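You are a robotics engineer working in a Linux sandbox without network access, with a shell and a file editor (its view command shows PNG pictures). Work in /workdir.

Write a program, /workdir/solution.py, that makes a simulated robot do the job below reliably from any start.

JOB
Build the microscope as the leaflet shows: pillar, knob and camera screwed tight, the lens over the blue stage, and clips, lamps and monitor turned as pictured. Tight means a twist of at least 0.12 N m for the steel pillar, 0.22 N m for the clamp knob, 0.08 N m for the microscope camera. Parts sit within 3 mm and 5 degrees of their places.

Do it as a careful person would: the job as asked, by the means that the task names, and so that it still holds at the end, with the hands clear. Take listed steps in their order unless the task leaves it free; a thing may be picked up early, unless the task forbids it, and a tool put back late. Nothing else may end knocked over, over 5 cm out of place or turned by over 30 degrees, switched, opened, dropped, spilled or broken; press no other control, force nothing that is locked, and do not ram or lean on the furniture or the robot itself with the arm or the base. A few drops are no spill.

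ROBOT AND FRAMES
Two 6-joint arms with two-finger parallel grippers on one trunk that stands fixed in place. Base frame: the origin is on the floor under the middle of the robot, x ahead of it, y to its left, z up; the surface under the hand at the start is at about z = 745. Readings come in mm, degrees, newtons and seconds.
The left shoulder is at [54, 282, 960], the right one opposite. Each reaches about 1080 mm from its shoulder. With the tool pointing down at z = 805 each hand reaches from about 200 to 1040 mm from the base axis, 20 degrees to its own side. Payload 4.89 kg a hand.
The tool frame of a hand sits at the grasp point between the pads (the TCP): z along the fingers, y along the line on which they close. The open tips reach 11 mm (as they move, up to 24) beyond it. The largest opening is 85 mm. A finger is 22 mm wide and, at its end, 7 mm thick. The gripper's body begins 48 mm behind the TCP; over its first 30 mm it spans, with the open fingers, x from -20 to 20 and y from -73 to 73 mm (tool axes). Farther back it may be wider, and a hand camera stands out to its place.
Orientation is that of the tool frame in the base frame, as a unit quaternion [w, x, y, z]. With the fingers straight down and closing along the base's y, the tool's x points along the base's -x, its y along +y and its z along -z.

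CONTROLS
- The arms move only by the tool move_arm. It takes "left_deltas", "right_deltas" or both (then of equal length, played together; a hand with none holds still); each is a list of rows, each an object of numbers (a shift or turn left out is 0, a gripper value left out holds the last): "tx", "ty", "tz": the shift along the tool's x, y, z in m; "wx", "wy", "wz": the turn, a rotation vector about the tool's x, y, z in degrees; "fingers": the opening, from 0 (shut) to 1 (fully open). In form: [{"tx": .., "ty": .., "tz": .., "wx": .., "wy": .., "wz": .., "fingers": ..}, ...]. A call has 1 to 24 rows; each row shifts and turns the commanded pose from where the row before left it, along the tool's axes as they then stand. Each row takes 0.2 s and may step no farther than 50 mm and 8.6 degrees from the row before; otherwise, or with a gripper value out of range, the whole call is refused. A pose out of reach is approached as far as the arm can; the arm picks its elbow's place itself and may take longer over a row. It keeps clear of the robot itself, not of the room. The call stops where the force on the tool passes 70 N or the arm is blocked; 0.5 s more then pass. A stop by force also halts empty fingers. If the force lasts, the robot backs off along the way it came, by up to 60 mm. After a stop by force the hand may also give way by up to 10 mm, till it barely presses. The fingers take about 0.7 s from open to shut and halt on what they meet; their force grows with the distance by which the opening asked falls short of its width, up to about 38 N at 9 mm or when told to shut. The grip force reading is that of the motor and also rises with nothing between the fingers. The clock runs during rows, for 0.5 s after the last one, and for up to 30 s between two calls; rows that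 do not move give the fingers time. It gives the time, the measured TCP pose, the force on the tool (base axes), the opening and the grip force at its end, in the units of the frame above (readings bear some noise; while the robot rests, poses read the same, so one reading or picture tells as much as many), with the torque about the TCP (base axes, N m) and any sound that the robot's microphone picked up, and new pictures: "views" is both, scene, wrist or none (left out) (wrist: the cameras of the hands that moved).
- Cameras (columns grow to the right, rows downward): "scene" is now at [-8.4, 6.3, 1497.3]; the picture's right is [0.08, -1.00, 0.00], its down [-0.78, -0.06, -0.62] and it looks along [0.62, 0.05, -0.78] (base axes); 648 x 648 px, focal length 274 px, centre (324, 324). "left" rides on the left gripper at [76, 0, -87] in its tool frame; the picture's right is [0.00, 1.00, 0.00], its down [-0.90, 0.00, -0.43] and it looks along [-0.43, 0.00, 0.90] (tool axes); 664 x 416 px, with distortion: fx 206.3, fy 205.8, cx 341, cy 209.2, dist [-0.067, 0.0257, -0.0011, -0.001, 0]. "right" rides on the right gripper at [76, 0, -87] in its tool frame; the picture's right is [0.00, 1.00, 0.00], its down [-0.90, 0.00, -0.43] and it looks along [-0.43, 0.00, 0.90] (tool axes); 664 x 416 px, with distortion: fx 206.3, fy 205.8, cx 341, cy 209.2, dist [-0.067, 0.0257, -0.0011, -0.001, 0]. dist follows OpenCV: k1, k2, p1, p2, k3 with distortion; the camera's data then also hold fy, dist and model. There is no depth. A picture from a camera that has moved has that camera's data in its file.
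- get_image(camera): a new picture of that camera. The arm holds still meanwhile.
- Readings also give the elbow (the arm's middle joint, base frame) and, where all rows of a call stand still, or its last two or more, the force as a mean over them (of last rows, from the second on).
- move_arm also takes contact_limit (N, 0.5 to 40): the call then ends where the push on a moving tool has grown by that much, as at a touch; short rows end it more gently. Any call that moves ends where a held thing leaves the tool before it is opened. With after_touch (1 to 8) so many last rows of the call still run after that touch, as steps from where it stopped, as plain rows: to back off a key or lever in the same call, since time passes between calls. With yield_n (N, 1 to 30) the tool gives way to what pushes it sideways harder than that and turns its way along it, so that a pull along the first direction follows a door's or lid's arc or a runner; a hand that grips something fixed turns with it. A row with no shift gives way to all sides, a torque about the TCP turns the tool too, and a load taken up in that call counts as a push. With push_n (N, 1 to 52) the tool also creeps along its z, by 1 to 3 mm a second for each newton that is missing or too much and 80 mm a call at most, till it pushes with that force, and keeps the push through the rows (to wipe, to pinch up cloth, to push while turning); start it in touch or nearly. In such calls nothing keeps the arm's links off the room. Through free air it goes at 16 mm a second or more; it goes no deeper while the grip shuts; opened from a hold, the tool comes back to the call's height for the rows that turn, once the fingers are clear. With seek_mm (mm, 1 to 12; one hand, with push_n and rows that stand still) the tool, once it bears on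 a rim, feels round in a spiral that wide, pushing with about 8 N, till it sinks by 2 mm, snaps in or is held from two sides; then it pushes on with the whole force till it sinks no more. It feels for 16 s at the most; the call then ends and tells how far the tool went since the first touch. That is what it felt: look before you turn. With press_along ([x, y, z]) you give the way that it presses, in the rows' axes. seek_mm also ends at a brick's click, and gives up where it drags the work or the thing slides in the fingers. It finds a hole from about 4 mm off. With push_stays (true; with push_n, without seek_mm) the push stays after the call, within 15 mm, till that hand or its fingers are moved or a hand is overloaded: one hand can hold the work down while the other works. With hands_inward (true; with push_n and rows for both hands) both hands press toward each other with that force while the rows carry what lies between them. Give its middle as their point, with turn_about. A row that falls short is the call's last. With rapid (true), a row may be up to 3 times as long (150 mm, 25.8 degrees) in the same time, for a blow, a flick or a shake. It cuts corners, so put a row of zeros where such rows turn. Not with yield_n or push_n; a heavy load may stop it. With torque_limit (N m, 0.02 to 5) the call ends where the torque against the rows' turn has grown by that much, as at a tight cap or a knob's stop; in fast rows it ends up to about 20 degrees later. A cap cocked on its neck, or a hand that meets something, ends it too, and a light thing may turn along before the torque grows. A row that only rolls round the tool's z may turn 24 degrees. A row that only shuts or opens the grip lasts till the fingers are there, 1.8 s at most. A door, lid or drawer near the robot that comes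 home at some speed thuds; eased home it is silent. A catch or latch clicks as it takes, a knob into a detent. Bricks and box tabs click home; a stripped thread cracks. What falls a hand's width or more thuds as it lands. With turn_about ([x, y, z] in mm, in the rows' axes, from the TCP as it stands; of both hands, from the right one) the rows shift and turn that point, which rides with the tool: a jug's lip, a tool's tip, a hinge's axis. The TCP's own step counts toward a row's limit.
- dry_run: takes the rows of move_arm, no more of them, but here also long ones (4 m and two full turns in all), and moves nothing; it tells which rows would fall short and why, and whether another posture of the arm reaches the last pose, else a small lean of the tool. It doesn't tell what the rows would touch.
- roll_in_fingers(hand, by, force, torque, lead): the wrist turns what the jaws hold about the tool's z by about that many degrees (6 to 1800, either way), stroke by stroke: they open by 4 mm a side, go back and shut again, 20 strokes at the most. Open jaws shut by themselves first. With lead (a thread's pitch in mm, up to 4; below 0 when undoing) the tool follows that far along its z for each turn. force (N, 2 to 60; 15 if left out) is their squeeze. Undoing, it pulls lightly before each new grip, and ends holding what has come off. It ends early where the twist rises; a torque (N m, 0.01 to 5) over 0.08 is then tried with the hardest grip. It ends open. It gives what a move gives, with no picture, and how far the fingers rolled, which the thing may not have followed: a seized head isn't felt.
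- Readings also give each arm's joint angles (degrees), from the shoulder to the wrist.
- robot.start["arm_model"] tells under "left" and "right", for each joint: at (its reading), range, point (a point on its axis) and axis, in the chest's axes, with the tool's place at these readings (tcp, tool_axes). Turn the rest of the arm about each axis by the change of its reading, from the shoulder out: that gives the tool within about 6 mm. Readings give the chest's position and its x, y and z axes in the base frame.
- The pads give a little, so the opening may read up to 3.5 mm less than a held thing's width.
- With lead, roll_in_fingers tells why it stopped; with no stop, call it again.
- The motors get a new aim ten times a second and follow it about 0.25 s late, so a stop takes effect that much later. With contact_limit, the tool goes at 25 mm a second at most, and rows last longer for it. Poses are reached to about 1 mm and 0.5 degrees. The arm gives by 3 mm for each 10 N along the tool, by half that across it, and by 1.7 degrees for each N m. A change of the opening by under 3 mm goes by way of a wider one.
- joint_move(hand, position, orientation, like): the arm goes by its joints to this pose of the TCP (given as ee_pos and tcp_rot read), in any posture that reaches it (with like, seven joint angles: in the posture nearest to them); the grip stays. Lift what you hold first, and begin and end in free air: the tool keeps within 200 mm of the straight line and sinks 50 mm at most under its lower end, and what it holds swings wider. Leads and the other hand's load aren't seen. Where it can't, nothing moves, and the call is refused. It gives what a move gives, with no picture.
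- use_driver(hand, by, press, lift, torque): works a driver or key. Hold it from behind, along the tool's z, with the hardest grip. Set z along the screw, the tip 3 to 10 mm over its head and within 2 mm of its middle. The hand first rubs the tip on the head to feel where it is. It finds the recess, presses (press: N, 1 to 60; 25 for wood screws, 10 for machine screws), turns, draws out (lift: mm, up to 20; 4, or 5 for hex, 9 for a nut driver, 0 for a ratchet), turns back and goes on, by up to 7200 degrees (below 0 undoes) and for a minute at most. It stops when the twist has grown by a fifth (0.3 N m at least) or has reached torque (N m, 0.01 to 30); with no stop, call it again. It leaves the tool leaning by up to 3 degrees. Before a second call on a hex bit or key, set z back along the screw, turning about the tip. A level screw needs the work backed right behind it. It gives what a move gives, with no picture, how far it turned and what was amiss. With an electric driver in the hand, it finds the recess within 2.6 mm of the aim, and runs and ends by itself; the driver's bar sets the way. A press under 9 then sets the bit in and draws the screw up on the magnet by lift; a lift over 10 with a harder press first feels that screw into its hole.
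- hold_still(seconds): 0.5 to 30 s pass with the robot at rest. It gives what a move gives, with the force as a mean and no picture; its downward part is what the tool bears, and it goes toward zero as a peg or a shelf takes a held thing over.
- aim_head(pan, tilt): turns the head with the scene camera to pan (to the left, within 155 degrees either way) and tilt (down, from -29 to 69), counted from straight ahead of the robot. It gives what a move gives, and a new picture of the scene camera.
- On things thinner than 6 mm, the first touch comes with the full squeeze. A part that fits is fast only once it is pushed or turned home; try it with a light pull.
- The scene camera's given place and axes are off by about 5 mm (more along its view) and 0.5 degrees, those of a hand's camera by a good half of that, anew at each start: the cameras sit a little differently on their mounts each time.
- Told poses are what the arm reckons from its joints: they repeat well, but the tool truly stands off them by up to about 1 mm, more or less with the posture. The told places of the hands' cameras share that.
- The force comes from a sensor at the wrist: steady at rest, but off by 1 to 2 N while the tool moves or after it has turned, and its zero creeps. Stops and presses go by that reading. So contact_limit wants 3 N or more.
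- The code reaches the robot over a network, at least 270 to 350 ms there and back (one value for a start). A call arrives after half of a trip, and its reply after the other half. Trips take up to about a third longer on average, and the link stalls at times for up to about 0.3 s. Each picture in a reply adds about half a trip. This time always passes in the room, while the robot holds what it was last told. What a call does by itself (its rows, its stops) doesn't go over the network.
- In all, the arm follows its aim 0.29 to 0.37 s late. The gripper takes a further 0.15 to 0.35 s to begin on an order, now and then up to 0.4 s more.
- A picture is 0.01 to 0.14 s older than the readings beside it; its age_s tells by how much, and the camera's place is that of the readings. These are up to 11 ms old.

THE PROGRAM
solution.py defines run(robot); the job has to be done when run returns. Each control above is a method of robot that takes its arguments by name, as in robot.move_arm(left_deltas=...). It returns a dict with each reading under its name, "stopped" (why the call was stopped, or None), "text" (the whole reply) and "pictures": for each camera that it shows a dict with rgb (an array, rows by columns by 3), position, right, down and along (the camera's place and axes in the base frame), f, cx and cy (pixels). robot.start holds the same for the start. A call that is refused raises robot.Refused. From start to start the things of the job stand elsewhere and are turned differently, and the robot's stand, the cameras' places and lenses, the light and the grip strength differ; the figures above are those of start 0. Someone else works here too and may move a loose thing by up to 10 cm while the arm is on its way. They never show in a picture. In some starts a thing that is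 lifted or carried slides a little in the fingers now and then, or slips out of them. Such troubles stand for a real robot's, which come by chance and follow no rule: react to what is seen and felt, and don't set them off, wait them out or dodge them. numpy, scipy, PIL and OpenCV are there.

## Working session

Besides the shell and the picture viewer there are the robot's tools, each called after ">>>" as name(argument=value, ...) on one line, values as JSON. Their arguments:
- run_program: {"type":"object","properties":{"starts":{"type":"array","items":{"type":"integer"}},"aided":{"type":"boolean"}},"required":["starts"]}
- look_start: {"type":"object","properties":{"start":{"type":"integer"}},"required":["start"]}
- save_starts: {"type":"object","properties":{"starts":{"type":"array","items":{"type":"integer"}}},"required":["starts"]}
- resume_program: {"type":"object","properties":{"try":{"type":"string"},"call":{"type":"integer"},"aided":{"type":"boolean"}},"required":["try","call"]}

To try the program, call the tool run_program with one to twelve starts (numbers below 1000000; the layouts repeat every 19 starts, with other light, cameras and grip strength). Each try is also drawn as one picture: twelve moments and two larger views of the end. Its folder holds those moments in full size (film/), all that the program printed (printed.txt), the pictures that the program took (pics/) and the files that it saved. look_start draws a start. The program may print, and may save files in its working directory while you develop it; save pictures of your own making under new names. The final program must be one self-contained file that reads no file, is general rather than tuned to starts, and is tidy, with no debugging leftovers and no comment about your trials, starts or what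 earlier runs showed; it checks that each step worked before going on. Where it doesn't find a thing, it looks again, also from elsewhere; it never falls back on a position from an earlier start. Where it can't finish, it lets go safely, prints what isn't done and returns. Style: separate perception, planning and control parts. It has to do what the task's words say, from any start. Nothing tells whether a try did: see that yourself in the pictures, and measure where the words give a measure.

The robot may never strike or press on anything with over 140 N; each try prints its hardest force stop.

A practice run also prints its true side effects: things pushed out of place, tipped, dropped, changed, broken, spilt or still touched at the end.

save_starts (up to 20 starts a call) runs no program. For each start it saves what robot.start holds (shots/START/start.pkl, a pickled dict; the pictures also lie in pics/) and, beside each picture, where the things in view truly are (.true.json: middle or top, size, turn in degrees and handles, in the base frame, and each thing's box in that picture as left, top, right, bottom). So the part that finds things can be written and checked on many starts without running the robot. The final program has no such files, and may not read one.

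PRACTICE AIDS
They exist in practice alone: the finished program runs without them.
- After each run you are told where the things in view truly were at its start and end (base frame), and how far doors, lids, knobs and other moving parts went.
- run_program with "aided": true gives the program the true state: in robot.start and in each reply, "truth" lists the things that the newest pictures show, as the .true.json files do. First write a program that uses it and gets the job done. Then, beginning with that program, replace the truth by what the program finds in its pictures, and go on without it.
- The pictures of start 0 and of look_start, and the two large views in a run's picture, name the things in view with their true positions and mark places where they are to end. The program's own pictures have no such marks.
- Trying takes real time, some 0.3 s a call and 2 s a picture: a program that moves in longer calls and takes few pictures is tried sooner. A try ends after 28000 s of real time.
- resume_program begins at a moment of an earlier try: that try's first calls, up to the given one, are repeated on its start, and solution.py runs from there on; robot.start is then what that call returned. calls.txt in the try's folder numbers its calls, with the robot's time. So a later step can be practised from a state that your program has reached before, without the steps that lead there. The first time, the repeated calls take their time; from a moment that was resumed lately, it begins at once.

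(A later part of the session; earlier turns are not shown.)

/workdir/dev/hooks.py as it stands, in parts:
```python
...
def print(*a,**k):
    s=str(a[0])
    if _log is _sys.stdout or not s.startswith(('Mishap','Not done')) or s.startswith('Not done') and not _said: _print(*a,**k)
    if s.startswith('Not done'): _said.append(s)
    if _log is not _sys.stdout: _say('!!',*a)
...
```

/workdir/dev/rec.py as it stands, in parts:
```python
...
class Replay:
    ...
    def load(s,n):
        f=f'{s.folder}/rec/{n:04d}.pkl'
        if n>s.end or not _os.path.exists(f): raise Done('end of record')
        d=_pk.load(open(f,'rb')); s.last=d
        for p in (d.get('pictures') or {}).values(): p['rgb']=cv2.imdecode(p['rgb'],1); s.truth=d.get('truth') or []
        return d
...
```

```bash
cd /workdir; sed -n 140,215p runs/037_start216/trace.txt | cut -c1-260; echo; sed -n 1095,1160p runs/037_start217/trace.txt | cut -c1-220; grep -n "def screw" -A75 src/k_*.py; grep -n "class Mishap" -A22 src/i_*.py; grep -n "stopped" src/*.py
```

```text
 512   in hand 0.58 [ 0.6 -0. 0.4 0. -0.4 0. ]
 512   track focus arm 0.58 [-0.3 -0.2 0. 0. -0. -0.3]
 514   in hand 0.56 [-0.1 -0. -0. -0. -0. -0. ]
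 514   track focus arm 0.57 [ 0. 0.1 -0.1 -0. -0. 0.1]
 516 lowered 2.5 force [ 1.4 -0.6  1.8]
 525 seated  brass washer sc0.71 tilt0 err[0.5 1.1 0.1] truetilt2 off seat [-0.1 -0.1 1. -0. 0. 71.8]
 525 ==  clamp knob cpu123
 535 examine  clamp knob sc0.76 tilt0 err[0.4 0.4 0.6] truetilt0
 537 plan right lean0 w35 costs 0.0 0.0 0.0 open 47 47 0.3s
 542 confirm  clamp knob sc0.75 tilt0 err[0.2 0.6 0.7] truetilt0 [-0.1 0.2 0.1 0. -0. -0. ]
 547 pinch 35 34.6 [-0.5 -0.1  0.2]
 550 !! DROP clamp knob [592.6  13.7 972.5]
 553 !! Mishap: the clamp knob slipped out of the fingers.
 559   MOVED clamp knob [ 319. -208.    6.] yaw 82.0 tilt 0 160
 563 stock  clamp knob sc0.46 tilt144 err[-1.2 15.6  4.2] truetilt160; missing []
 563 ==  clamp knob cpu131
 570 examine  clamp knob sc0.59 tilt19 err[ 0.3  2.9 -4.9] truetilt160
 572 plan right lean15 w35 costs 0.9 0.0 0.0 open 47 47 0.2s
 576 confirm  clamp knob sc0.60 tilt19 err[ 0.4  3.  -5. ] truetilt160 [ 0.1 0.1 -0.1 0. -0. -0. ]
 581 pinch 35 34.6 [-0.3  0.3 -0.2]
 586   in hand 0.48 [-0.5 0.1 -0.4 -0. -0.6 0. ]
 586   track focus arm 0.61 [ 0.7 -0. 0.3 -0. -0. -0. ]
 588   in hand 0.39 [-0.1 0.1 0. -0. 0. 0. ]
 588   track focus arm 0.57 [ 0.3 0. 0.4 -0. -0. -0.1]
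 590 lowered 8.7 force [ 1.7 -1.8  3.2]
 599 seated  clamp knob sc0.35 tilt3 err[ 5.7 -2.2  4.6] truetilt178 off seat [ 5.5 -3.3 6.7 -3.7 -0.6 150. ]
 609 seated  clamp knob sc0.57 tilt2 err[ 0.1  1.1 -5.2] truetilt178 off seat [ -0.5 0.1 -2.8 -2. -0.6 149.7]
 611 plan right lean0 w35 costs 0.1 0.0 0.0 open 47 47 0.2s
 616   track clamp knob 0.62 [-0.1 -0. -0.3 -0. -0. 0.1]
 621 roll False 720.0 [-0.8 -0.6  2. ]
 622 roll False 720.0 [0.  0.4 1.2]
 623 roll False 720.0 [-0.4 -0.4  0.3]
 624 roll False 720.0 [0.1 0.4 1.4]
 625 roll False 720.0 [-0.3 -0.1  2.7]
 626 roll False 720.0 [ 0.7 -0.9  0.2]
 627 !! Mishap: the clamp knob did not come tight.
 632   MOVED focus arm [86. 72.  1.] yaw -136.0 tilt 2 2
 636 seated  clamp knob sc0.50 tilt0 err[ 0.2  1.3 -4.8] truetilt178 off seat [ 0.1 -0.2 -2.6 0. 0. 0. ]
 638 plan right lean0 w35 costs 0.0 0.0 0.0 open 47 47 0.1s
 643   track clamp knob 0.56 [-0.2 -0.4 -0.5 0. -0. 0.1]
 648 roll False 720.0 [-0.7 -0.2  1.2]
 649 roll False 720.0 [-0.1 -0.9  0.5]
 650 roll False 720.0 [0.1 0.9 2.3]
 651 roll False 720.0 [ 0.5 -1.1  3.4]
 652 roll False 720.0 [0.  0.9 4.2]
 653 !! Mishap: the grip shut on nothing.
 657   MOVED focus arm [-58.   0.   0.] yaw 56.0 tilt 2 2
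 657   MOVED clamp knob [ 1.  1. 48.] yaw 158.0 tilt 178 180
 661 seated  clamp knob sc0.17 tilt0 err[ -0.3   1.3 -53.3] truetilt180 off seat [-0.1 0.1 -3. 0. 0.1 -0. ]
 663 plan right lean0 w35 costs 0.0 0.0 0.0 open 47 47 0.2s
 668   MOVED clamp knob [ -1.   0. -48.] yaw -157.0 tilt 180 178
 668   track clamp knob 0.38 [-0.6 0.2 -0. -0. -0. 0.3]
 673 roll False 720.0 [ 0.  -0.3  0.3]
 674 roll False 720.0 [ 0.4 -1.1  1.4]
 675 roll False 720.0 [ 0.2  1.3 -0.9]
 676 roll False 720.0 [-0.8  0.1  2.4]
 677 roll False 720.0 [0.1 0.4 3.6]
 678 roll False 720.0 [ 0.3 -0.5  1.6]
 679 !! Mishap: the clamp knob did not come tight.
 684   MOVED focus arm [41.  6.  0.] yaw -40.0 tilt 2 1
 688 seated  clamp knob sc0.46 tilt0 err[-0.   0.4 -5. ] truetilt179 off seat [ 0. 0. -3. 0. 0.1 -0. ]
 690 plan right lean0 w35 costs 0.0 0.0 0.0 open 47 47 0.1s
 695   track clamp knob 0.58 [-0.1 0. -0.3 -0. -0. 0.2]
 700 roll False 720.0 [-0.2 -0.6  1.7]
 701 roll False 720.0 [0.1 0.3 0.9]
 702 roll False 720.0 [ 0.6 -1.3 -0.3]
 703 roll False 720.0 [-0.3  1.4  1.4]
 704 roll False 720.0 [ 0.3 -0.2  2.9]
 705 roll False 720.0 [-0.1  0.5  3.7]
 706 !! Mishap: the clamp knob did not come tight.
 711   MOVED focus arm [ -42. -112.    0.] yaw 162.0 tilt 1 2
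 715 seated  clamp knob sc0.54 tilt0 err[ 0.6  0.3 -4.6] truetilt178 off seat [-0. 0. -2.6 0. 0.1 -0. ]
 717 plan right lean0 w35 costs 0.0 0.0 0.0 open 47 47 0.1s
 722   track clamp knob 0.57 [-0.2 -0.1 -0.3 0. -0. -0.2]
 727 roll False 720.0 [-0.7 -0.3  2. ]
 728 roll False 720.0 [0.  0.7 1.2]

2290 set down
2294   in hand 0.55 [-0.7 1.5 -1.6 6.1 3. 0. ]
2294 !! Mishap: the spot lamp slid in the fingers.
2295 ==  spot lamp cpu1919
2295 UNLOAD
2296 set down
2299   in hand 0.53 [-0. -0.1 -0.1 -1.3 0. 0.1]
2301   touch 4.0 short [-0.1 -1.3 -4.4]
2303 ==  spot lamp cpu1919
2310 examine  spot lamp sc0.57 tilt90 err[ 1.   0.8 -0.1] truetilt90
2314 plan right lean60 w16 costs 0.9 0.0 0.0 open 28 28 1.2s
2319 confirm  spot lamp sc0.57 tilt90 err[1.5 0.9 0.2] truetilt90 [ 0.5 0.2 0.3 -0. -0. 0.2]
2324 pinch 16 16.8 [1.6 0.6 1. ]
2330 !! Mishap: stopped in row 9 (right hand): the force on the tool passed its limit at 84 N (the readings are from after the stop); the commanded pose is now the measured one.
2331 ==  spot lamp cpu1923
2331 UNLOAD
2337 !! Mishap: stopped in row 9 (right hand): the force on the tool passed its limit at 105 N (the readings are from after the stop); the commanded pose is now the measured one.
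2338 ==  spot lamp cpu1925
2338 UNLOAD
2339 set down
2344   MOVED focus arm [  6. -10.   0.] yaw 11.0 tilt 2 2
2344   in hand 0.49 [-0.8 1.1 -0.6 3. 1.3 -1.6]
2346   touch 5.5 short [ 1.7 -1.1  0.1]
2348 ==  spot lamp cpu1926
2355 examine  spot lamp sc0.56 tilt90 err[ 0.9  0.2 -0.1] truetilt90
2359 plan right lean60 w16 costs 0.9 0.0 0.0 open 28 28 1.3s
2364 confirm  spot lamp sc0.58 tilt90 err[1.4 0.4 0.3] truetilt90 [ 0.5 0.5 0.5 -0. -0. 0.4]
2369 pinch 16 16.8 [0.2 0.8 1. ]
2370 !! Mishap: the spot lamp slipped out of the fingers.
2376   MOVED spot lamp [6. 1. 0.] yaw -4.0 tilt 90 90
2380 stock  spot lamp sc0.64 tilt90 err[ 0.3  0.5 -0.1] truetilt90; missing ['spot lamp']
2392 stock missing ['spot lamp']
2406 stock  spot lamp sc0.22 tilt90 err[13.3  8.3 -1.9] truetilt68; missing []
2413 examine  spot lamp sc0.19 tilt90 err[13.   8.  -1.8] truetilt68
2413 stock missing ['spot lamp']
2426 stock  spot lamp sc0.23 tilt90 err[-2.8 -8.4 -1.9] truetilt68; missing []
2434 examine  spot lamp sc0.24 tilt90 err[20.2 10.  -2.2] truetilt68
2434 stock  spot lamp sc0.23 tilt0 err[ 49.8 349.3  39.8] truetilt90; missing []
2441 examine  spot lamp sc0.28 tilt0 err[ 53.9 350.1  39.9] truetilt90
2441 stock missing ['spot lamp']
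2456 stock missing ['spot lamp']
2469 stock  spot lamp sc0.29 tilt18 err[-11.3 376.7 159.6] truetilt90; missing []
2479 examine  spot lamp sc0.19 tilt21 err[-10.3 376.6 158.6] truetilt90
2479 stock missing ['spot lamp']
2492 stock missing ['spot lamp']
2492 ==  spot lamp cpu2032
2501 examine  spot lamp sc0.58 tilt90 err[ 1.4  1.  -0.1] truetilt90
2503 plan right lean60 w16 costs 0.9 0.0 0.0 open 28 28 0.4s
2508 confirm  spot lamp sc0.64 tilt90 err[2.  1.  0.3] truetilt90 [ 0.7 0.1 0.5 -0. -0. 0.1]
2513 pinch 16 16.8 [-0.3  0.7  2.4]
2519   MOVED focus arm [ 2. -3.  1.] yaw 2.0 tilt 2 2
2519   in hand 0.38 [ 0.1 0.7 0.4 2.3 2. -1. ]
2519   track base 0.34 [-1.3 3.2 0.6 -0. 0. -0.3]
2521 !! Mishap: stopped in row 4 (right hand): the force on the tool passed its limit at 78 N (the readings are from after the stop); the commanded pose is now the measured one.
2522 ==  spot lamp cpu2035
2522 UNLOAD
2528 !! Mishap: stopped in row 11 (right hand): the force on the tool passed its limit at 87 N (the readings are from after the stop); the commanded pose is now the measured one.
2529 ==  spot lamp cpu2037
2529 UNLOAD
2535   in hand 0.47 [-0.1 0.8 -0.1 2.4 0. -1.4]
2535   track base 0.36 [-0. -0.3 0.5 0. 0. -0.1]
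2537 !! Mishap: stopped in row 5 (right hand): the force on the tool passed its limit at 86 N (the readings are from after the stop); the commanded pose is now the measured one.
2538 ==  spot lamp cpu2038
2538 UNLOAD
2544 !! Mishap: stopped in row 12 (right hand): the force on the tool passed its limit at 91 N (the readings are from after the stop); the commanded pose is now the measured one.
2545 ==  spot lamp cpu2040
345:    def screw(self, thing, views, jammed=False):
346-        """Screws a part down till it takes its thread's torque; one that jammed on the way is undone a little first."""
347-        kind, thread = thing.kind, thing.kind.thread
348-
349-        def stay(arm, hold):
350-            return [(abs(arm.kinematics.roll_of(thing.pose @ hold.tool) - 60) / 60, thing.pose)]
351-
352-        holds = [hold for hold in holds_of(thing, kind.grips, self.world) if hold.lean < 1]
353-        plan = self.workable(transfers(thing, holds, self.spaces(thing), stay), thing, 0)
354-        if not plan:
355-            raise Mishap(f"there is no way to screw the {kind.name}")
356-        arm = plan.arm
357-        self.grip_seated(plan, thing, views)
358-        seat = self.world.seat(thing.slot)
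359-        arm.travel([frame(thing.pose[:3, 0], Z, [*seat[:2, 3], thing.pose[2, 3]]) @ plan.hold.tool], 3)
360-        if jammed:
361-            arm.roll(-360, replace(thread, torque=3 * thread.torque))
362-        calls = int(np.ceil(kind.proud / thread.pitch / 2)) + (0 if thread.press else 2)
363-        torque = thread.torque * any(arm.roll(720, thread) and arm.roll(45, thread) for _ in range(calls))
364-        if thread.press and not torque:
365-            torque = self.bear_down_and_twist(plan, thread.press)
366-        arm.travel([arm.aimed @ shift(z=-standoff(plan.hold, thing.shape))], 8)
367-        self.world.move(thing, frame(arm.pose[:3, 0], Z, seat[:3, 3]) if kind.period else seat)
368-        thing.tight = bool(torque >= thread.torque)
369-        if not thing.tight:
370-            raise Mishap(f"the {kind.name} did not come tight")
371-        print(f"The {kind.name} is tight at {torque:.2f} N m.")
372-
373-    @staticmethod
374-    def bear_down_and_twist(plan, force):
375-        """Tightens a square part whose host would turn along if it were not pressed down. Gives the twist taken."""
376-        arm, clear_of_corners = plan.arm, 1.6 * plan.hold.width
377-        arm.set_fingers(clear_of_corners)
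378-        if arm.kinematics.roll_of(arm.pose) < -60:
379-            arm.travel([arm.aimed @ turn(-90 * Z)])
380-        push = float(np.clip(force + arm.force[2], 1, 2 * force))
381-        torque = arm.press_and_twist(push) if arm.pinch(plan.hold.width) else arm.torque[2]
382-        arm.set_fingers(clear_of_corners)
383-        return torque - arm.torque[2]
11:class Mishap(Exception):
12-    """A step went otherwise than planned."""
13-
14-
15-class Impasse(Mishap):
16-    """Trying again would not help."""
17-
18-
19-class Slip(Mishap):
20-    """The held part has left the fingers."""
21-
22-
23-def row_between(a, b):
24-    change = inverse(a) @ b
25-    return dict(zip(("tx", "ty", "tz", "wx", "wy", "wz"), map(float, [*change[:3, 3] / 1000, *rotvec_of(change)])))
26-
27-
28-class Arm:
29-    """Moves one arm. Rows count from the commanded pose, which the robot doesn't tell, so `aim` keeps track of it."""
30-
31-    def __init__(self, robot, side):
32-        self.robot, self.side = robot, side
33-        self.kinematics = Kinematics(robot.start["arm_model"][side], np.array(robot.start["chest position"]))
src/i_arm.py:84:            stop, self.aim = reply["stopped"], stretch[-1]
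src/i_arm.py:139:        if reply["stopped"] and "twist" not in reply["stopped"]:
src/i_arm.py:140:            raise Mishap(reply["stopped"])
src/i_arm.py:141:        return bool(reply["stopped"])
```

View /workdir/runs/037_start216/film.png

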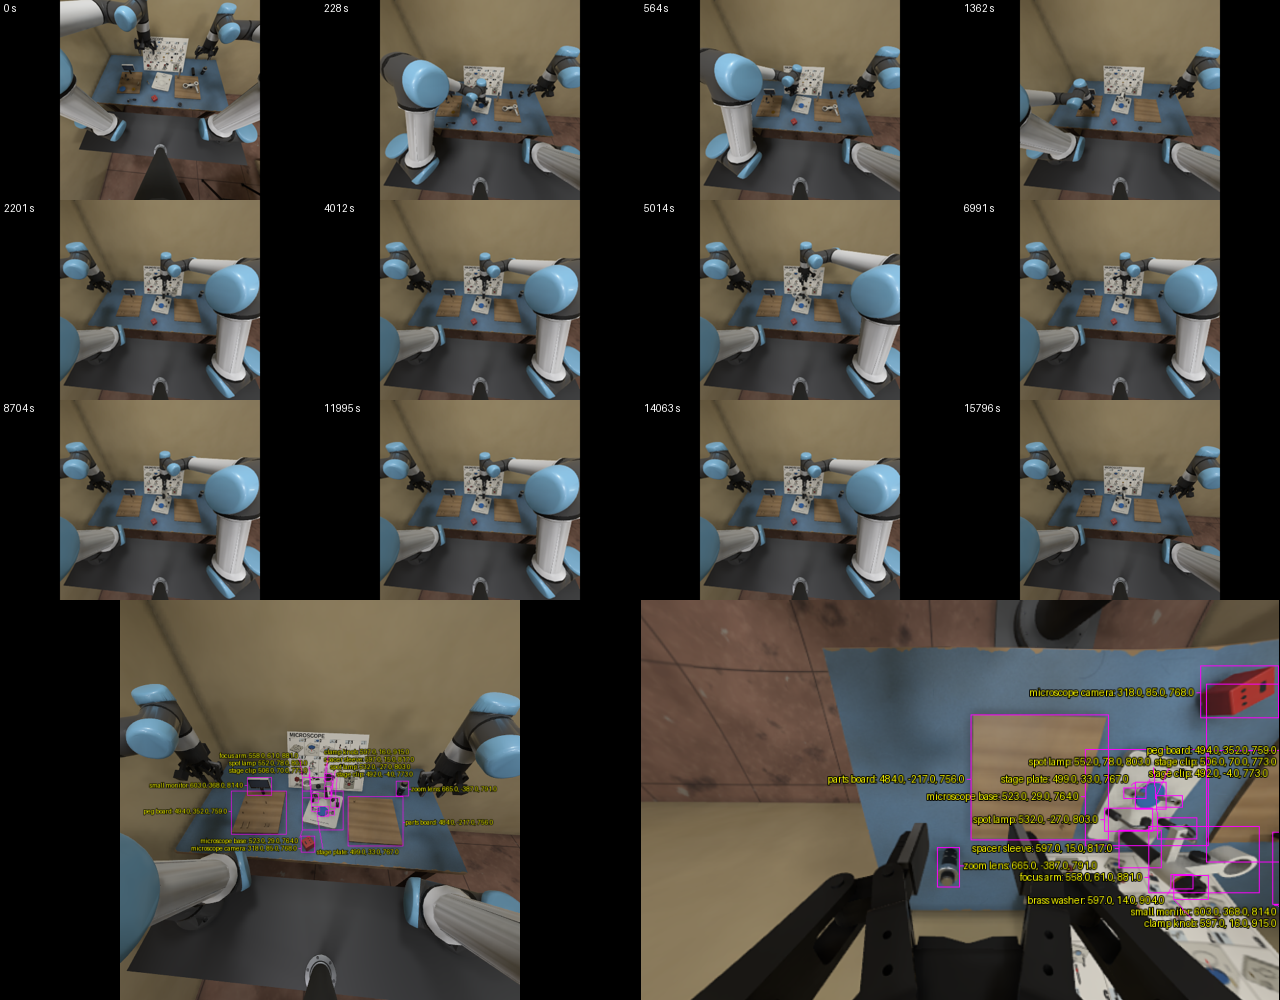

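```bash
cd /workdir; for d in runs/037_start* ; do echo $d $(grep END $d/trace.txt | cut -c1-90) "|" $(tail -1 $d/calls.txt | cut -c1-50); done; for d in runs/035_start* runs/034_start*; do echo $d $(tail -1 $d/calls.txt | cut -c1-40) pics $(ls $d/pics | grep -c png) real $(( $(stat -c %Y $d/film.png) - $(stat -c %Y $d/solution.py) )) $(stat -c %y $d/film.png | cut -c12-19) $(grep -c Mishap $d/printed.txt); done; sed -n 28,142p src/i_arm.py; grep -n "def lay_bare" -A52 src/k_*.py; grep -n "^class Thing" -A24 src/*.py; grep -n "def lose" -A22 src/j_*.py
```

```text
runs/037_start144 1538 !! END calls 1539 pictures 273 real 3207 cpu 249 mem 296 | 1538 4214.4 s move_arm
runs/037_start203 1081 !! END calls 1082 pictures 199 real 2496 cpu 229 mem 295 | 1081 3003.8 s move_arm
runs/037_start210 1368 !! END calls 1369 pictures 275 real 3496 cpu 583 mem 295 | 1368 4093.6 s move_arm
runs/037_start211 973 !! END calls 974 pictures 185 real 2341 cpu 251 mem 305 | 973 2822.6 s move_arm
runs/037_start212 879 !! END calls 880 pictures 162 real 2154 cpu 188 mem 305 | 879 2587.9 s move_arm
runs/037_start213 1000 !! END calls 1001 pictures 185 real 2457 cpu 202 mem 295 | 1000 2890.4 s move_arm
runs/037_start214 996 !! END calls 997 pictures 178 real 2382 cpu 219 mem 296 | 996 2818.8 s move_arm
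runs/037_start215 1046 !! END calls 1047 pictures 184 real 2400 cpu 203 mem 303 | 1046 3029.2 s move_arm
runs/037_start216 1621 !! END calls 1622 pictures 226 real 16645 cpu 270 mem 298 | 1621 15795.4 s move_arm
runs/037_start217 3000 !! END calls 3001 pictures 606 real 8081 cpu 2217 mem 336 | 3000 9097.6 s move_arm
runs/035_start140 857 2559.3 s move_arm pics 166 real -1798038882 00:00:00 0
runs/035_start141 715 1934.8 s move_arm pics 145 real -1798038866 00:00:00 15
runs/035_start142 977 3016.4 s move_arm pics 182 real -1798038866 00:00:00 4
runs/035_start143 920 2685.7 s move_arm pics 173 real -1798038866 00:00:00 1
runs/035_start144 1433 3996.2 s move_arm pics 235 real -1798038882 00:00:00 15
runs/035_start145 899 2571.9 s move_arm pics 171 real -1798038866 00:00:00 1
runs/035_start146 911 2666.6 s move_arm pics 177 real -1798038881 00:00:00 2
runs/035_start147 866 2592.9 s move_arm pics 167 real -1798038882 00:00:00 2
runs/035_start148 927 2716.2 s move_arm pics 176 real -1798038896 00:00:00 1
runs/035_start155 825 2404.5 s move_arm pics 155 real -1798038898 00:00:00 2
runs/034_start136 660 1991.6 s move_arm pics 2 real -1798036720 00:00:00 0
class Arm:
    """Moves one arm. Rows count from the commanded pose, which the robot doesn't tell, so `aim` keeps track of it."""

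    def __init__(self, robot, side):
        self.robot, self.side = robot, side
        self.kinematics = Kinematics(robot.start["arm_model"][side], np.array(robot.start["chest position"]))
        self.camera = Camera()
        self.load, self.hold = None, None
        self.haven = None       # the last pose in free air, to go back to after a mishap
        self.note(robot.start)
        self.aim = self.told

    def note(self, reply):
        w, x, y, z = reply[f"{self.side}_tcp_rot"]
        rotvec = Rotation.from_quat([x, y, z, w]).as_rotvec(degrees=True)
        self.told = shift(*reply[f"{self.side}_ee_pos"]) @ turn(rotvec)
        self.opening = reply[f"{self.side}_opening"]
        self.force, self.torque = (np.array(reply[f"{self.side}_{name}"]) for name in ("wrist_force", "torque"))

    @property
    def pose(self):
        return self.camera.bias @ self.told

    @property
    def aimed(self):
        return self.camera.bias @ self.aim

    @property
    def hand(self):
        return Body(gripper_shape(round(self.opening)), self.pose)

    @property
    def carried(self):
        """Balls, in the tool's frame, that cover the hand and its load."""
        load = [balls(carry(inverse(self.hold.tool), self.load.shape.skin), 0)] if self.load else []
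        return np.vstack([hand_balls(round(self.opening))] + load)

    def send(self, rows, **options):
        reply = self.robot.move_arm(**{f"{self.side}_deltas": rows}, **options)
        self.note(reply)
        if self.load:
            self.load.pose = self.pose @ inverse(self.hold.tool)
        return reply

    def check_load(self):
        if self.load and self.opening < self.hold.width - min(6, self.hold.width * 0.7):
            raise Slip(f"the {self.load.kind.name} slipped out of the fingers")

    def follow(self, poses, **options):
        """Sends the tool through the poses, and tells whether it got to the last one without a touch."""
        aims = [self.aim]
        for pose in poses:
            aims += between(aims[-1], inverse(self.camera.bias) @ pose, LONGEST_STEP, WIDEST_TURN)
        for first in range(0, len(aims) - 1, MOST_ROWS):
            stretch = aims[first:first + MOST_ROWS + 1]
            reply = self.send([row_between(a, b) for a, b in zip(stretch, stretch[1:])], **options)
            stop, self.aim = reply["stopped"], stretch[-1]
            if stop and "row's line" in stop:
                line = [pose for a, b in zip(stretch, stretch[1:]) for pose in [a] + between(a, b, 0.1, 0.1)]
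                self.aim = min(line, key=lambda pose: norm((pose - self.told) * [50, 50, 50, 1]))
            elif stop:
                self.aim = self.told
            if stop and "asked" in stop:
                return False
            if stop:
                self.send([{}] * 4)
            self.check_load()
            if stop:
                raise Mishap(stop)
            if "out of reach" in reply["text"] and max(gap(self.aim, self.told)) > 4:
                self.haven = self.camera.bias @ stretch[0]
                raise Mishap("a pose was out of reach")
        return True

    def travel(self, corners, step=35.0):
        """Goes by the corners through free air. The longer the way, the more the aim is corrected by the readings."""
        poses = [self.aimed]
        for corner in corners:
            if max(gap(poses[-1], corner)) > 0.3:
                poses += self.kinematics.route(poses[-1], corner, step)
        self.follow(poses[1:] + poses[-1:])
        length = sum(gap(a, b)[0] for a, b in zip(poses, poses[1:]))
        error, share = inverse(self.aim) @ self.told, 0.35 + 0.55 * ramp(length, 30, 300)
        self.aim = self.aim @ shift(*share * error[:3, 3]) @ turn(0.35 * rotvec_of(error))

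    def creep(self, goal, step, force=5.0):
        """Goes straight toward the goal till something is touched; tells whether it got there."""
        return self.follow(between(self.aimed, goal, step, 2.0), contact_limit=force)

    def set_fingers(self, *openings):
        self.send([{"fingers": float(np.clip(opening / FULL_OPENING, 0, 1))} for opening in openings] + [{}])

    def pinch(self, width):
        """Shuts the fingers gently, and tells whether they met something of this width."""
        self.set_fingers(*(width + spare for spare in (3.5, 0, -4, -12)))
        self.send([{}])
        return -min(4.5, 0.7 * width) < self.opening - width < 2.5

    def seek(self, force):
        """Feels round for the hole under the load and pushes the load into it."""
        down = [float(part) for part in -self.pose[2, :3]]
        self.send([{}] * 4, push_n=force, seek_mm=3.5, press_along=down)
        self.aim = self.told
        self.check_load()

    def roll(self, angle, thread):
        """Screws what is between the fingers, and tells whether it came tight."""
        reply = self.robot.roll_in_fingers(hand=self.side, by=angle, force=30, torque=thread.torque,
                                           lead=float(np.copysign(thread.pitch, angle)))
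        self.note(reply)
        self.aim = self.told
        if reply["stopped"] and "twist" not in reply["stopped"]:
            raise Mishap(reply["stopped"])
        return bool(reply["stopped"])

134:    def lay_bare(self, thing):
135-        """Moves one thing out of the way to a part, and tells whether there was one. What is built comes last."""
136-        return self.make_room(thing, self.world.loose_parts) or thing.score > CERTAIN and (
137-            self.swing_aside(thing) or self.make_room(thing, self.world.all_of(LAMP, CLIP)))
138-
139-    def way_on(self, arm, goals_for, hover, lift=0):
140-        """A plan for the part that is in the hand, or None. With a lift, the part is left so far above its goal."""
141-        space, hold = self.lookout.space(arm), arm.hold
142-        goals = [(cost + tilt_cost(goal @ hold.tool), shift(z=lift) @ goal) for cost, goal in goals_for(arm, hold)]
143-        stations = (station(space, arm.load.at(goal), hold, held=True)
144-                    for cost, goal in sorted(goals, key=lambda option: option[0]) if np.isfinite(cost))
145-        for leave in itertools.islice(filter(None, stations), 20):
146-            tool, back = leave.pose @ hold.tool, shift(z=-standoff(hold, arm.load.shape))
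147-            if any(space.paths(arm.aimed, shift(z=hover) @ tool, arm.carried)) and self.in_reach(arm, tool, back):
148-                return Transfer(arm, hold, leave=leave)
149-        return None
150-
151-    def unload(self, arm, slot=None):
152-        """Goes on with a part that is still in the hand after a mishap: to its slot, or else to a free place."""
153-        thing, world = arm.load, self.world
154-        if plan := slot and self.way_on(arm, seat_goals(world, thing, slot), thing.kind.entry + HOVER):
155-            return self.put_on(plan, slot)
156-        choices = itertools.product((rest_goals(world, thing), goals_as_held(world, thing, arm.carried)), (0, 8))
157-        if plan := next(filter(None, (self.way_on(arm, goals, HOVER, lift) for goals, lift in choices)), None):
158-            return self.set_down(plan)
159-        arm.creep(shift(z=TABLE_HEIGHT - arm.aimed[2, 3]) @ arm.aimed, 2)
160-        return self.let_go(Transfer(arm, arm.hold, leave=Station(thing.pose, arm.hold.width + 12, 0)), thing)
161-
162-    def study(self, thing):
163-        """Looks closely at a loose part before it is handled. Gives the views."""
164-        before = thing.score
165-        views = self.lookout.examine(thing)
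166-        self.expect(thing, views, before)
167-        return views
168-
169-    def expect(self, thing, views, before):
170-        """Makes sure that a part, which had this score before, and its neighbours are still in their places."""
171-        gone = [thing] * bool(thing.score < np.clip(0.7 * before, POSSIBLE, LIKELY))
172-        gone += [other for other in self.world.gone_from(views[-1]) if other is not thing]
173-        if gone:
174-            self.lookout.lose(gone, views[-1:])
175-            raise Mishap(f"the {gone[0].kind.name} was not where it had been seen")
176-
177-    def approach(self, plan, thing):
178-        """Brings the open fingers before a part, and gives the view from there."""
179-        self.lookout.use(plan.arm)
180-        tool = thing.pose @ plan.hold.tool @ shift(z=-standoff(plan.hold, thing.shape))
181-        plan.arm.set_fingers(plan.take.opening)
182-        self.lookout.go(plan.arm, [tool])
183-        return self.lookout.look(plan.arm)
184-
185-    def reach_round(self, plan, thing):
186-        """Slides the open fingers round a part."""
src/e_world.py:19:class Thing(Body):
src/e_world.py-20-    kind: Kind = None
src/e_world.py-21-    slot: Slot = None       # where it is built in
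src/e_world.py-22-    score: float = 0.0      # how well the last views of it agreed with its pose
src/e_world.py-23-    proven: bool = False    # whether it has been seen on its seat
src/e_world.py-24-    tight: bool = False
src/e_world.py-25-    set_downs: int = 0
src/e_world.py-26-    swivels: int = 0
src/e_world.py-27-    mishaps: int = 0
src/e_world.py-28-
src/e_world.py-29-    def at(self, pose):
src/e_world.py-30-        return Body(self.shape, pose)
src/e_world.py-31-
src/e_world.py-32-    def seated_play(self, rise, yaw):
src/e_world.py-33-        aside, tilt = self.kind.play
src/e_world.py-34-        return np.array([aside, aside, rise, tilt, tilt, yaw * bool(self.kind.period)])
src/e_world.py-35-
src/e_world.py-36-
src/e_world.py-37-def thing_of(kind, pose):
src/e_world.py-38-    return Thing(kind.shape, pose, kind)
src/e_world.py-39-
src/e_world.py-40-
src/e_world.py-41-def canonical(kind, pose):
src/e_world.py-42-    """Among the poses that look the same, the one whose z and y axes point most nearly up."""
src/e_world.py-43-    if kind.reversible and pose[2, 2] < 0:
177:    def lose(self, things, views=(), refuted=()):
178-        """Forgets where these parts were and searches for them."""
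179-        self.world.things = [thing for thing in self.world.things if thing not in things]
180-        self.search(views, things[0].middle, refuted)
181-
182-    def make_sure_of_base(self):
183-        """To be called when the base has been tracked: if the views did not show it, it is looked for anew."""
184-        if self.world.base.score > LIKELY:
185-            self.base_just_found = False
186-        elif not self.base_just_found:
187-            views = self.views_of_base(self.active)
188-            self.world.locate_base(views)
189-            self.world.track(self.world.base, views)
190-            self.base_just_found = self.world.base.score > LIKELY
191-            raise Mishap("the base was not to be seen in its place")
```

```bash
cd /workdir; sed -n 1,133p src/k_*.py; grep -l "did not come tight" runs/0[23]*/printed.txt | while read f; do echo $f $(grep -c "did not come tight" $f) $(grep -m1 "did not come tight" $f) $(grep -c "Not done" $f); done; python3 -c "
import pickle,glob
s=pickle.load(open(glob.glob('shots/*/start.pkl')[0],'rb')); print([k for k in s], s['clock'])
"; ls runs/037_start212/rec | head -3; grep -m3 -n "clock" runs/037_start212/replies.txt | cut -c1-200; grep -n "clock" dev/*.py src/*.py | head; grep -n "arms" src/j_*.py | head -4; grep -n "def carried_by" -A8 src/e_*.py; grep -n "\.note(" src/*.py
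```

```text
# ======================================================================================
# Control: handling the parts
# ======================================================================================

HOVER = 16          # height of a part over its host before it goes on
SHALLOW = 2.6       # the finger tips feel for the floor before they take a part that is no deeper between them
REGRIP_COST = 5.5   # a dearer way to the seat is worse than setting the part down and taking it anew
DEAD_ENDS = 25      # tool poses found to have no path before the planning is given up
SHORT_ENTRY = 4     # whether a part went in by less than this can't be told from the hand's height alone
FEELING_SPOTS = [radius * turn(360 * index / count * Z)[:2, 0]     # two places on the rim, then from the middle out
                 for radius, count in ((4.5, 2), (0, 1), (1.7, 6), (0, 1), (3.2, 11)) for index in range(count)]


def budget(thing):
    """What a way to the seat may cost: the more, the more often the part has been set down already."""
    return REGRIP_COST + 3 * thing.set_downs


class Fitter:
    """Takes parts, puts them on their seats, turns them and screws them tight."""

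    def __init__(self, lookout):
        self.lookout, self.world = lookout, lookout.world
        self.spoilt = []    # arms and tool poses with which a grip went wrong
        self.undone = []    # slots whose parts were turned or taken out of the way

    def spaces(self, thing, place=None):
        place = thing.middle if place is None else place
        return {arm: (self.lookout.space(arm, thing), self.lookout.arm_cost(arm, place)) for arm in self.lookout.arms}

    def workable(self, plans, thing, hover):
        """The first of the plans for which there are clear paths that the arm can follow, or None."""
        failed = self.spoilt[-3:]

        def accessible(arm, hold, stop, height):
            tool, back = stop.pose @ hold.tool, shift(z=-standoff(hold, thing.shape))
            if any(other is arm and sum(gap(tool, bad)) < 12 for other, bad in failed):
                return False
            space = self.lookout.space(arm, thing)
            loaded = np.vstack([hand_balls(hold.width), balls(carry(inverse(hold.tool), thing.shape.skin), 0)])
            if (space.way_out(tool @ back, hand_balls(stop.opening), 3)
                    and (not hover or space.way_out(shift(z=height) @ tool, loaded, 3))
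                    and self.in_reach(arm, tool, back)):
                return True
            failed.append((arm, tool))
            return False

        for plan in itertools.takewhile(lambda _: len(failed) <= DEAD_ENDS, plans):
            plan.take.barred = not accessible(plan.arm, plan.hold, plan.take, 3)
            if not plan.take.barred and accessible(plan.arm, plan.hold, plan.leave, hover):
                return plan
        return None

    def in_reach(self, arm, tool, back):
        self.lookout.use(arm)
        return arm.can_reach([shift(z=60) @ tool @ back, tool @ back, tool, shift(z=100) @ tool])

    def ways_to_seat(self, thing, slot, pose, limit):
        """Plans for taking a part from this pose straight to its seat."""
        lying = replace(thing, pose=pose)
        return transfers(lying, fitting_holds(lying, self.world), self.spaces(thing, lying.middle),
                         seat_goals(self.world, thing, slot), limit)

    def ways_down(self, thing, pose, goals_for, limit=np.inf):
        """Plans for taking a part from this pose to a free place."""
        lying = replace(thing, pose=pose)
        holds = holds_of(lying, thing.kind.grips, self.world) + corner_holds(lying)
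        return transfers(lying, holds, self.spaces(thing, lying.middle), goals_for, limit)

    def way_aside(self, thing, slot):
        """A plan for setting a part down, if possible so that it can next be stood upright or taken to its seat."""
        world, kind, verdicts = self.world, thing.kind, {}
        anyhow, upright = rest_goals(world, thing), rest_goals(world, thing, [(0.0, stand) for stand in kind.stands])

        def leads_on(plan):
            pose = world.laid_flat(kind, plan.leave.pose)
            key = tuple(np.round(4 * pose[:3, 1 if kind.period else 2:]).ravel())
            if key not in verdicts and len(verdicts) < 40:
                sequels = [self.ways_to_seat(thing, slot, pose, budget(thing) - 0.5)]
                sequels += [self.ways_down(thing, pose, upright)] * bool(kind.stands and abs(pose[2, 2]) < 0.5)
                verdicts[key] = any(self.workable(itertools.islice(plans, 10), thing, HOVER) for plans in sequels)
            return verdicts.get(key)

        righting = self.ways_down(thing, thing.pose, upright, budget(thing))
        first, second = itertools.tee(self.ways_down(thing, thing.pose, anyhow))
        fallen = kind.stands and all(stand[2, :3] @ thing.pose[2, :3] < 0.9 for stand in kind.stands)
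        choices = [righting] * bool(fallen)
        choices += [filter(leads_on, itertools.islice(first, 600)), second]
        return next(filter(None, (self.workable(plans, thing, HOVER) for plans in choices)), None)

    def bring(self, thing, slot):
        """Takes a loose part to its slot, or else to a place where it can be gripped better."""
        kind, views = thing.kind, self.study(thing)

        def to_seat(limit):
            return self.workable(self.ways_to_seat(thing, slot, thing.pose, limit), thing, kind.entry + HOVER)

        plan = to_seat(budget(thing))
        aside = not plan and self.way_aside(thing, slot)
        plan = plan or aside or to_seat(4 * REGRIP_COST)
        if not plan:
            raise Mishap(f"there is no way to take the {kind.name}")
        self.pick(plan, thing, views)
        if aside:
            self.set_down(plan)
        else:
            self.put_on(plan, slot)

    def make_room(self, thing, parts):
        """Sets aside the nearest of the parts that crowd this one, and tells whether there was one."""
        distances = {other: other.distance(thing.skin()).min() for other in parts
                     if other is not thing and other.kind is not MONITOR}
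        for other in sorted((other for other in distances if distances[other] < 45), key=distances.get):
            views = self.inspect(other, 2) if other.slot else self.study(other)
            goals = rest_goals(self.world, other, useful_rests(other) + [(2.5, other.pose)])
            if plan := self.workable(self.ways_down(other, other.pose, goals), other, HOVER):
                self.undone += [other.slot] * bool(other.slot)
                self.pick(plan, other, views)
                self.set_down(plan)
                return True
        return False

    def swing_aside(self, thing):
        """Turns a built-in part away from over this one, and tells whether there was one."""
        for part, angle in swings_away(self.world, thing):
            if self.way_to_turn(part, angle):
                self.undone.append(part.slot)
                self.swivel(part, angle, self.inspect(part, 2))
                return True
        return False

runs/033_start135/printed.txt 1 Mishap: the microscope camera did not come tight. 0
['stopped', 'text', 'clock', 'left_ee_pos', 'left_tcp_rot', 'left_wrist_force', 'left_torque', 'left_opening', 'left_grasp_force', 'left_joint angles', 'left_elbow', 'right_ee_pos', 'right_tcp_rot', 'right_wrist_force', 'right_torque', 'right_opening', 'right_grasp_force', 'right_joint angles', 'right_elbow', 'chest position', 'chest axes', 'head pan, tilt', 'pictures', 'arm_model'] 0.0
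0000.pkl
0001.pkl
0002.pkl
2:clock: 0.0
23:clock: 4.7
45:clock: 8.1
dev/calls.py:8:    if h+'_ee_pos' in d if h else 0: print(n,name[:4],*o.values(),'t%.0f'%d['clock'],d[h+'_ee_pos'],'F',d[h+'_wrist_force'],'M',d[h+'_torque'],'o',d[h+'_opening'],'j6',d[h+'_joint angles'][-1],d.get('fingers rolled',''),(d['stopped'] or '')[:70],*[l[:110] for l in d['text'].split('\n') if 'heard' in l or 'reach' in l or 'felt' in l])
dev/wrap.py:51:        if robot.start['clock']>1:
dev/xl.py:13:        keys=('clock','left_','right_','chest','head','left joints','right joints')
src/f_kinematics.py:10:    The last joint is counted as a roll: anticlockwise as seen from behind the tool.
12:    """Moves the arms about the table, one at a time, and keeps the world up to date with what their cameras see."""
16:        self.arms = [Arm(robot, side) for side in ("left", "right")]
38:        return min(self.arms, key=lambda arm: self.arm_cost(arm, place) - 9 * bool(arm.load))
43:        bodies += [Body(other.hand.shape, self.rest_pose(other)) for other in self.arms if other is not arm]
310:    def carried_by(self, host):
311-        """A part of the assembly with all that is built on it."""
312-        return [host] + [rider for thing in self.things if thing.slot and thing.slot.host is host.kind
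313-                         for rider in self.carried_by(thing)]
314-
315-    def is_clamped(self, thing):
316-        return any(rider.tight for rider in self.carried_by(thing))
317-
318-    def move(self, host, pose):
src/i_arm.py:37:        self.note(robot.start)
src/i_arm.py:67:        self.note(reply)
src/i_arm.py:137:        self.note(reply)
```

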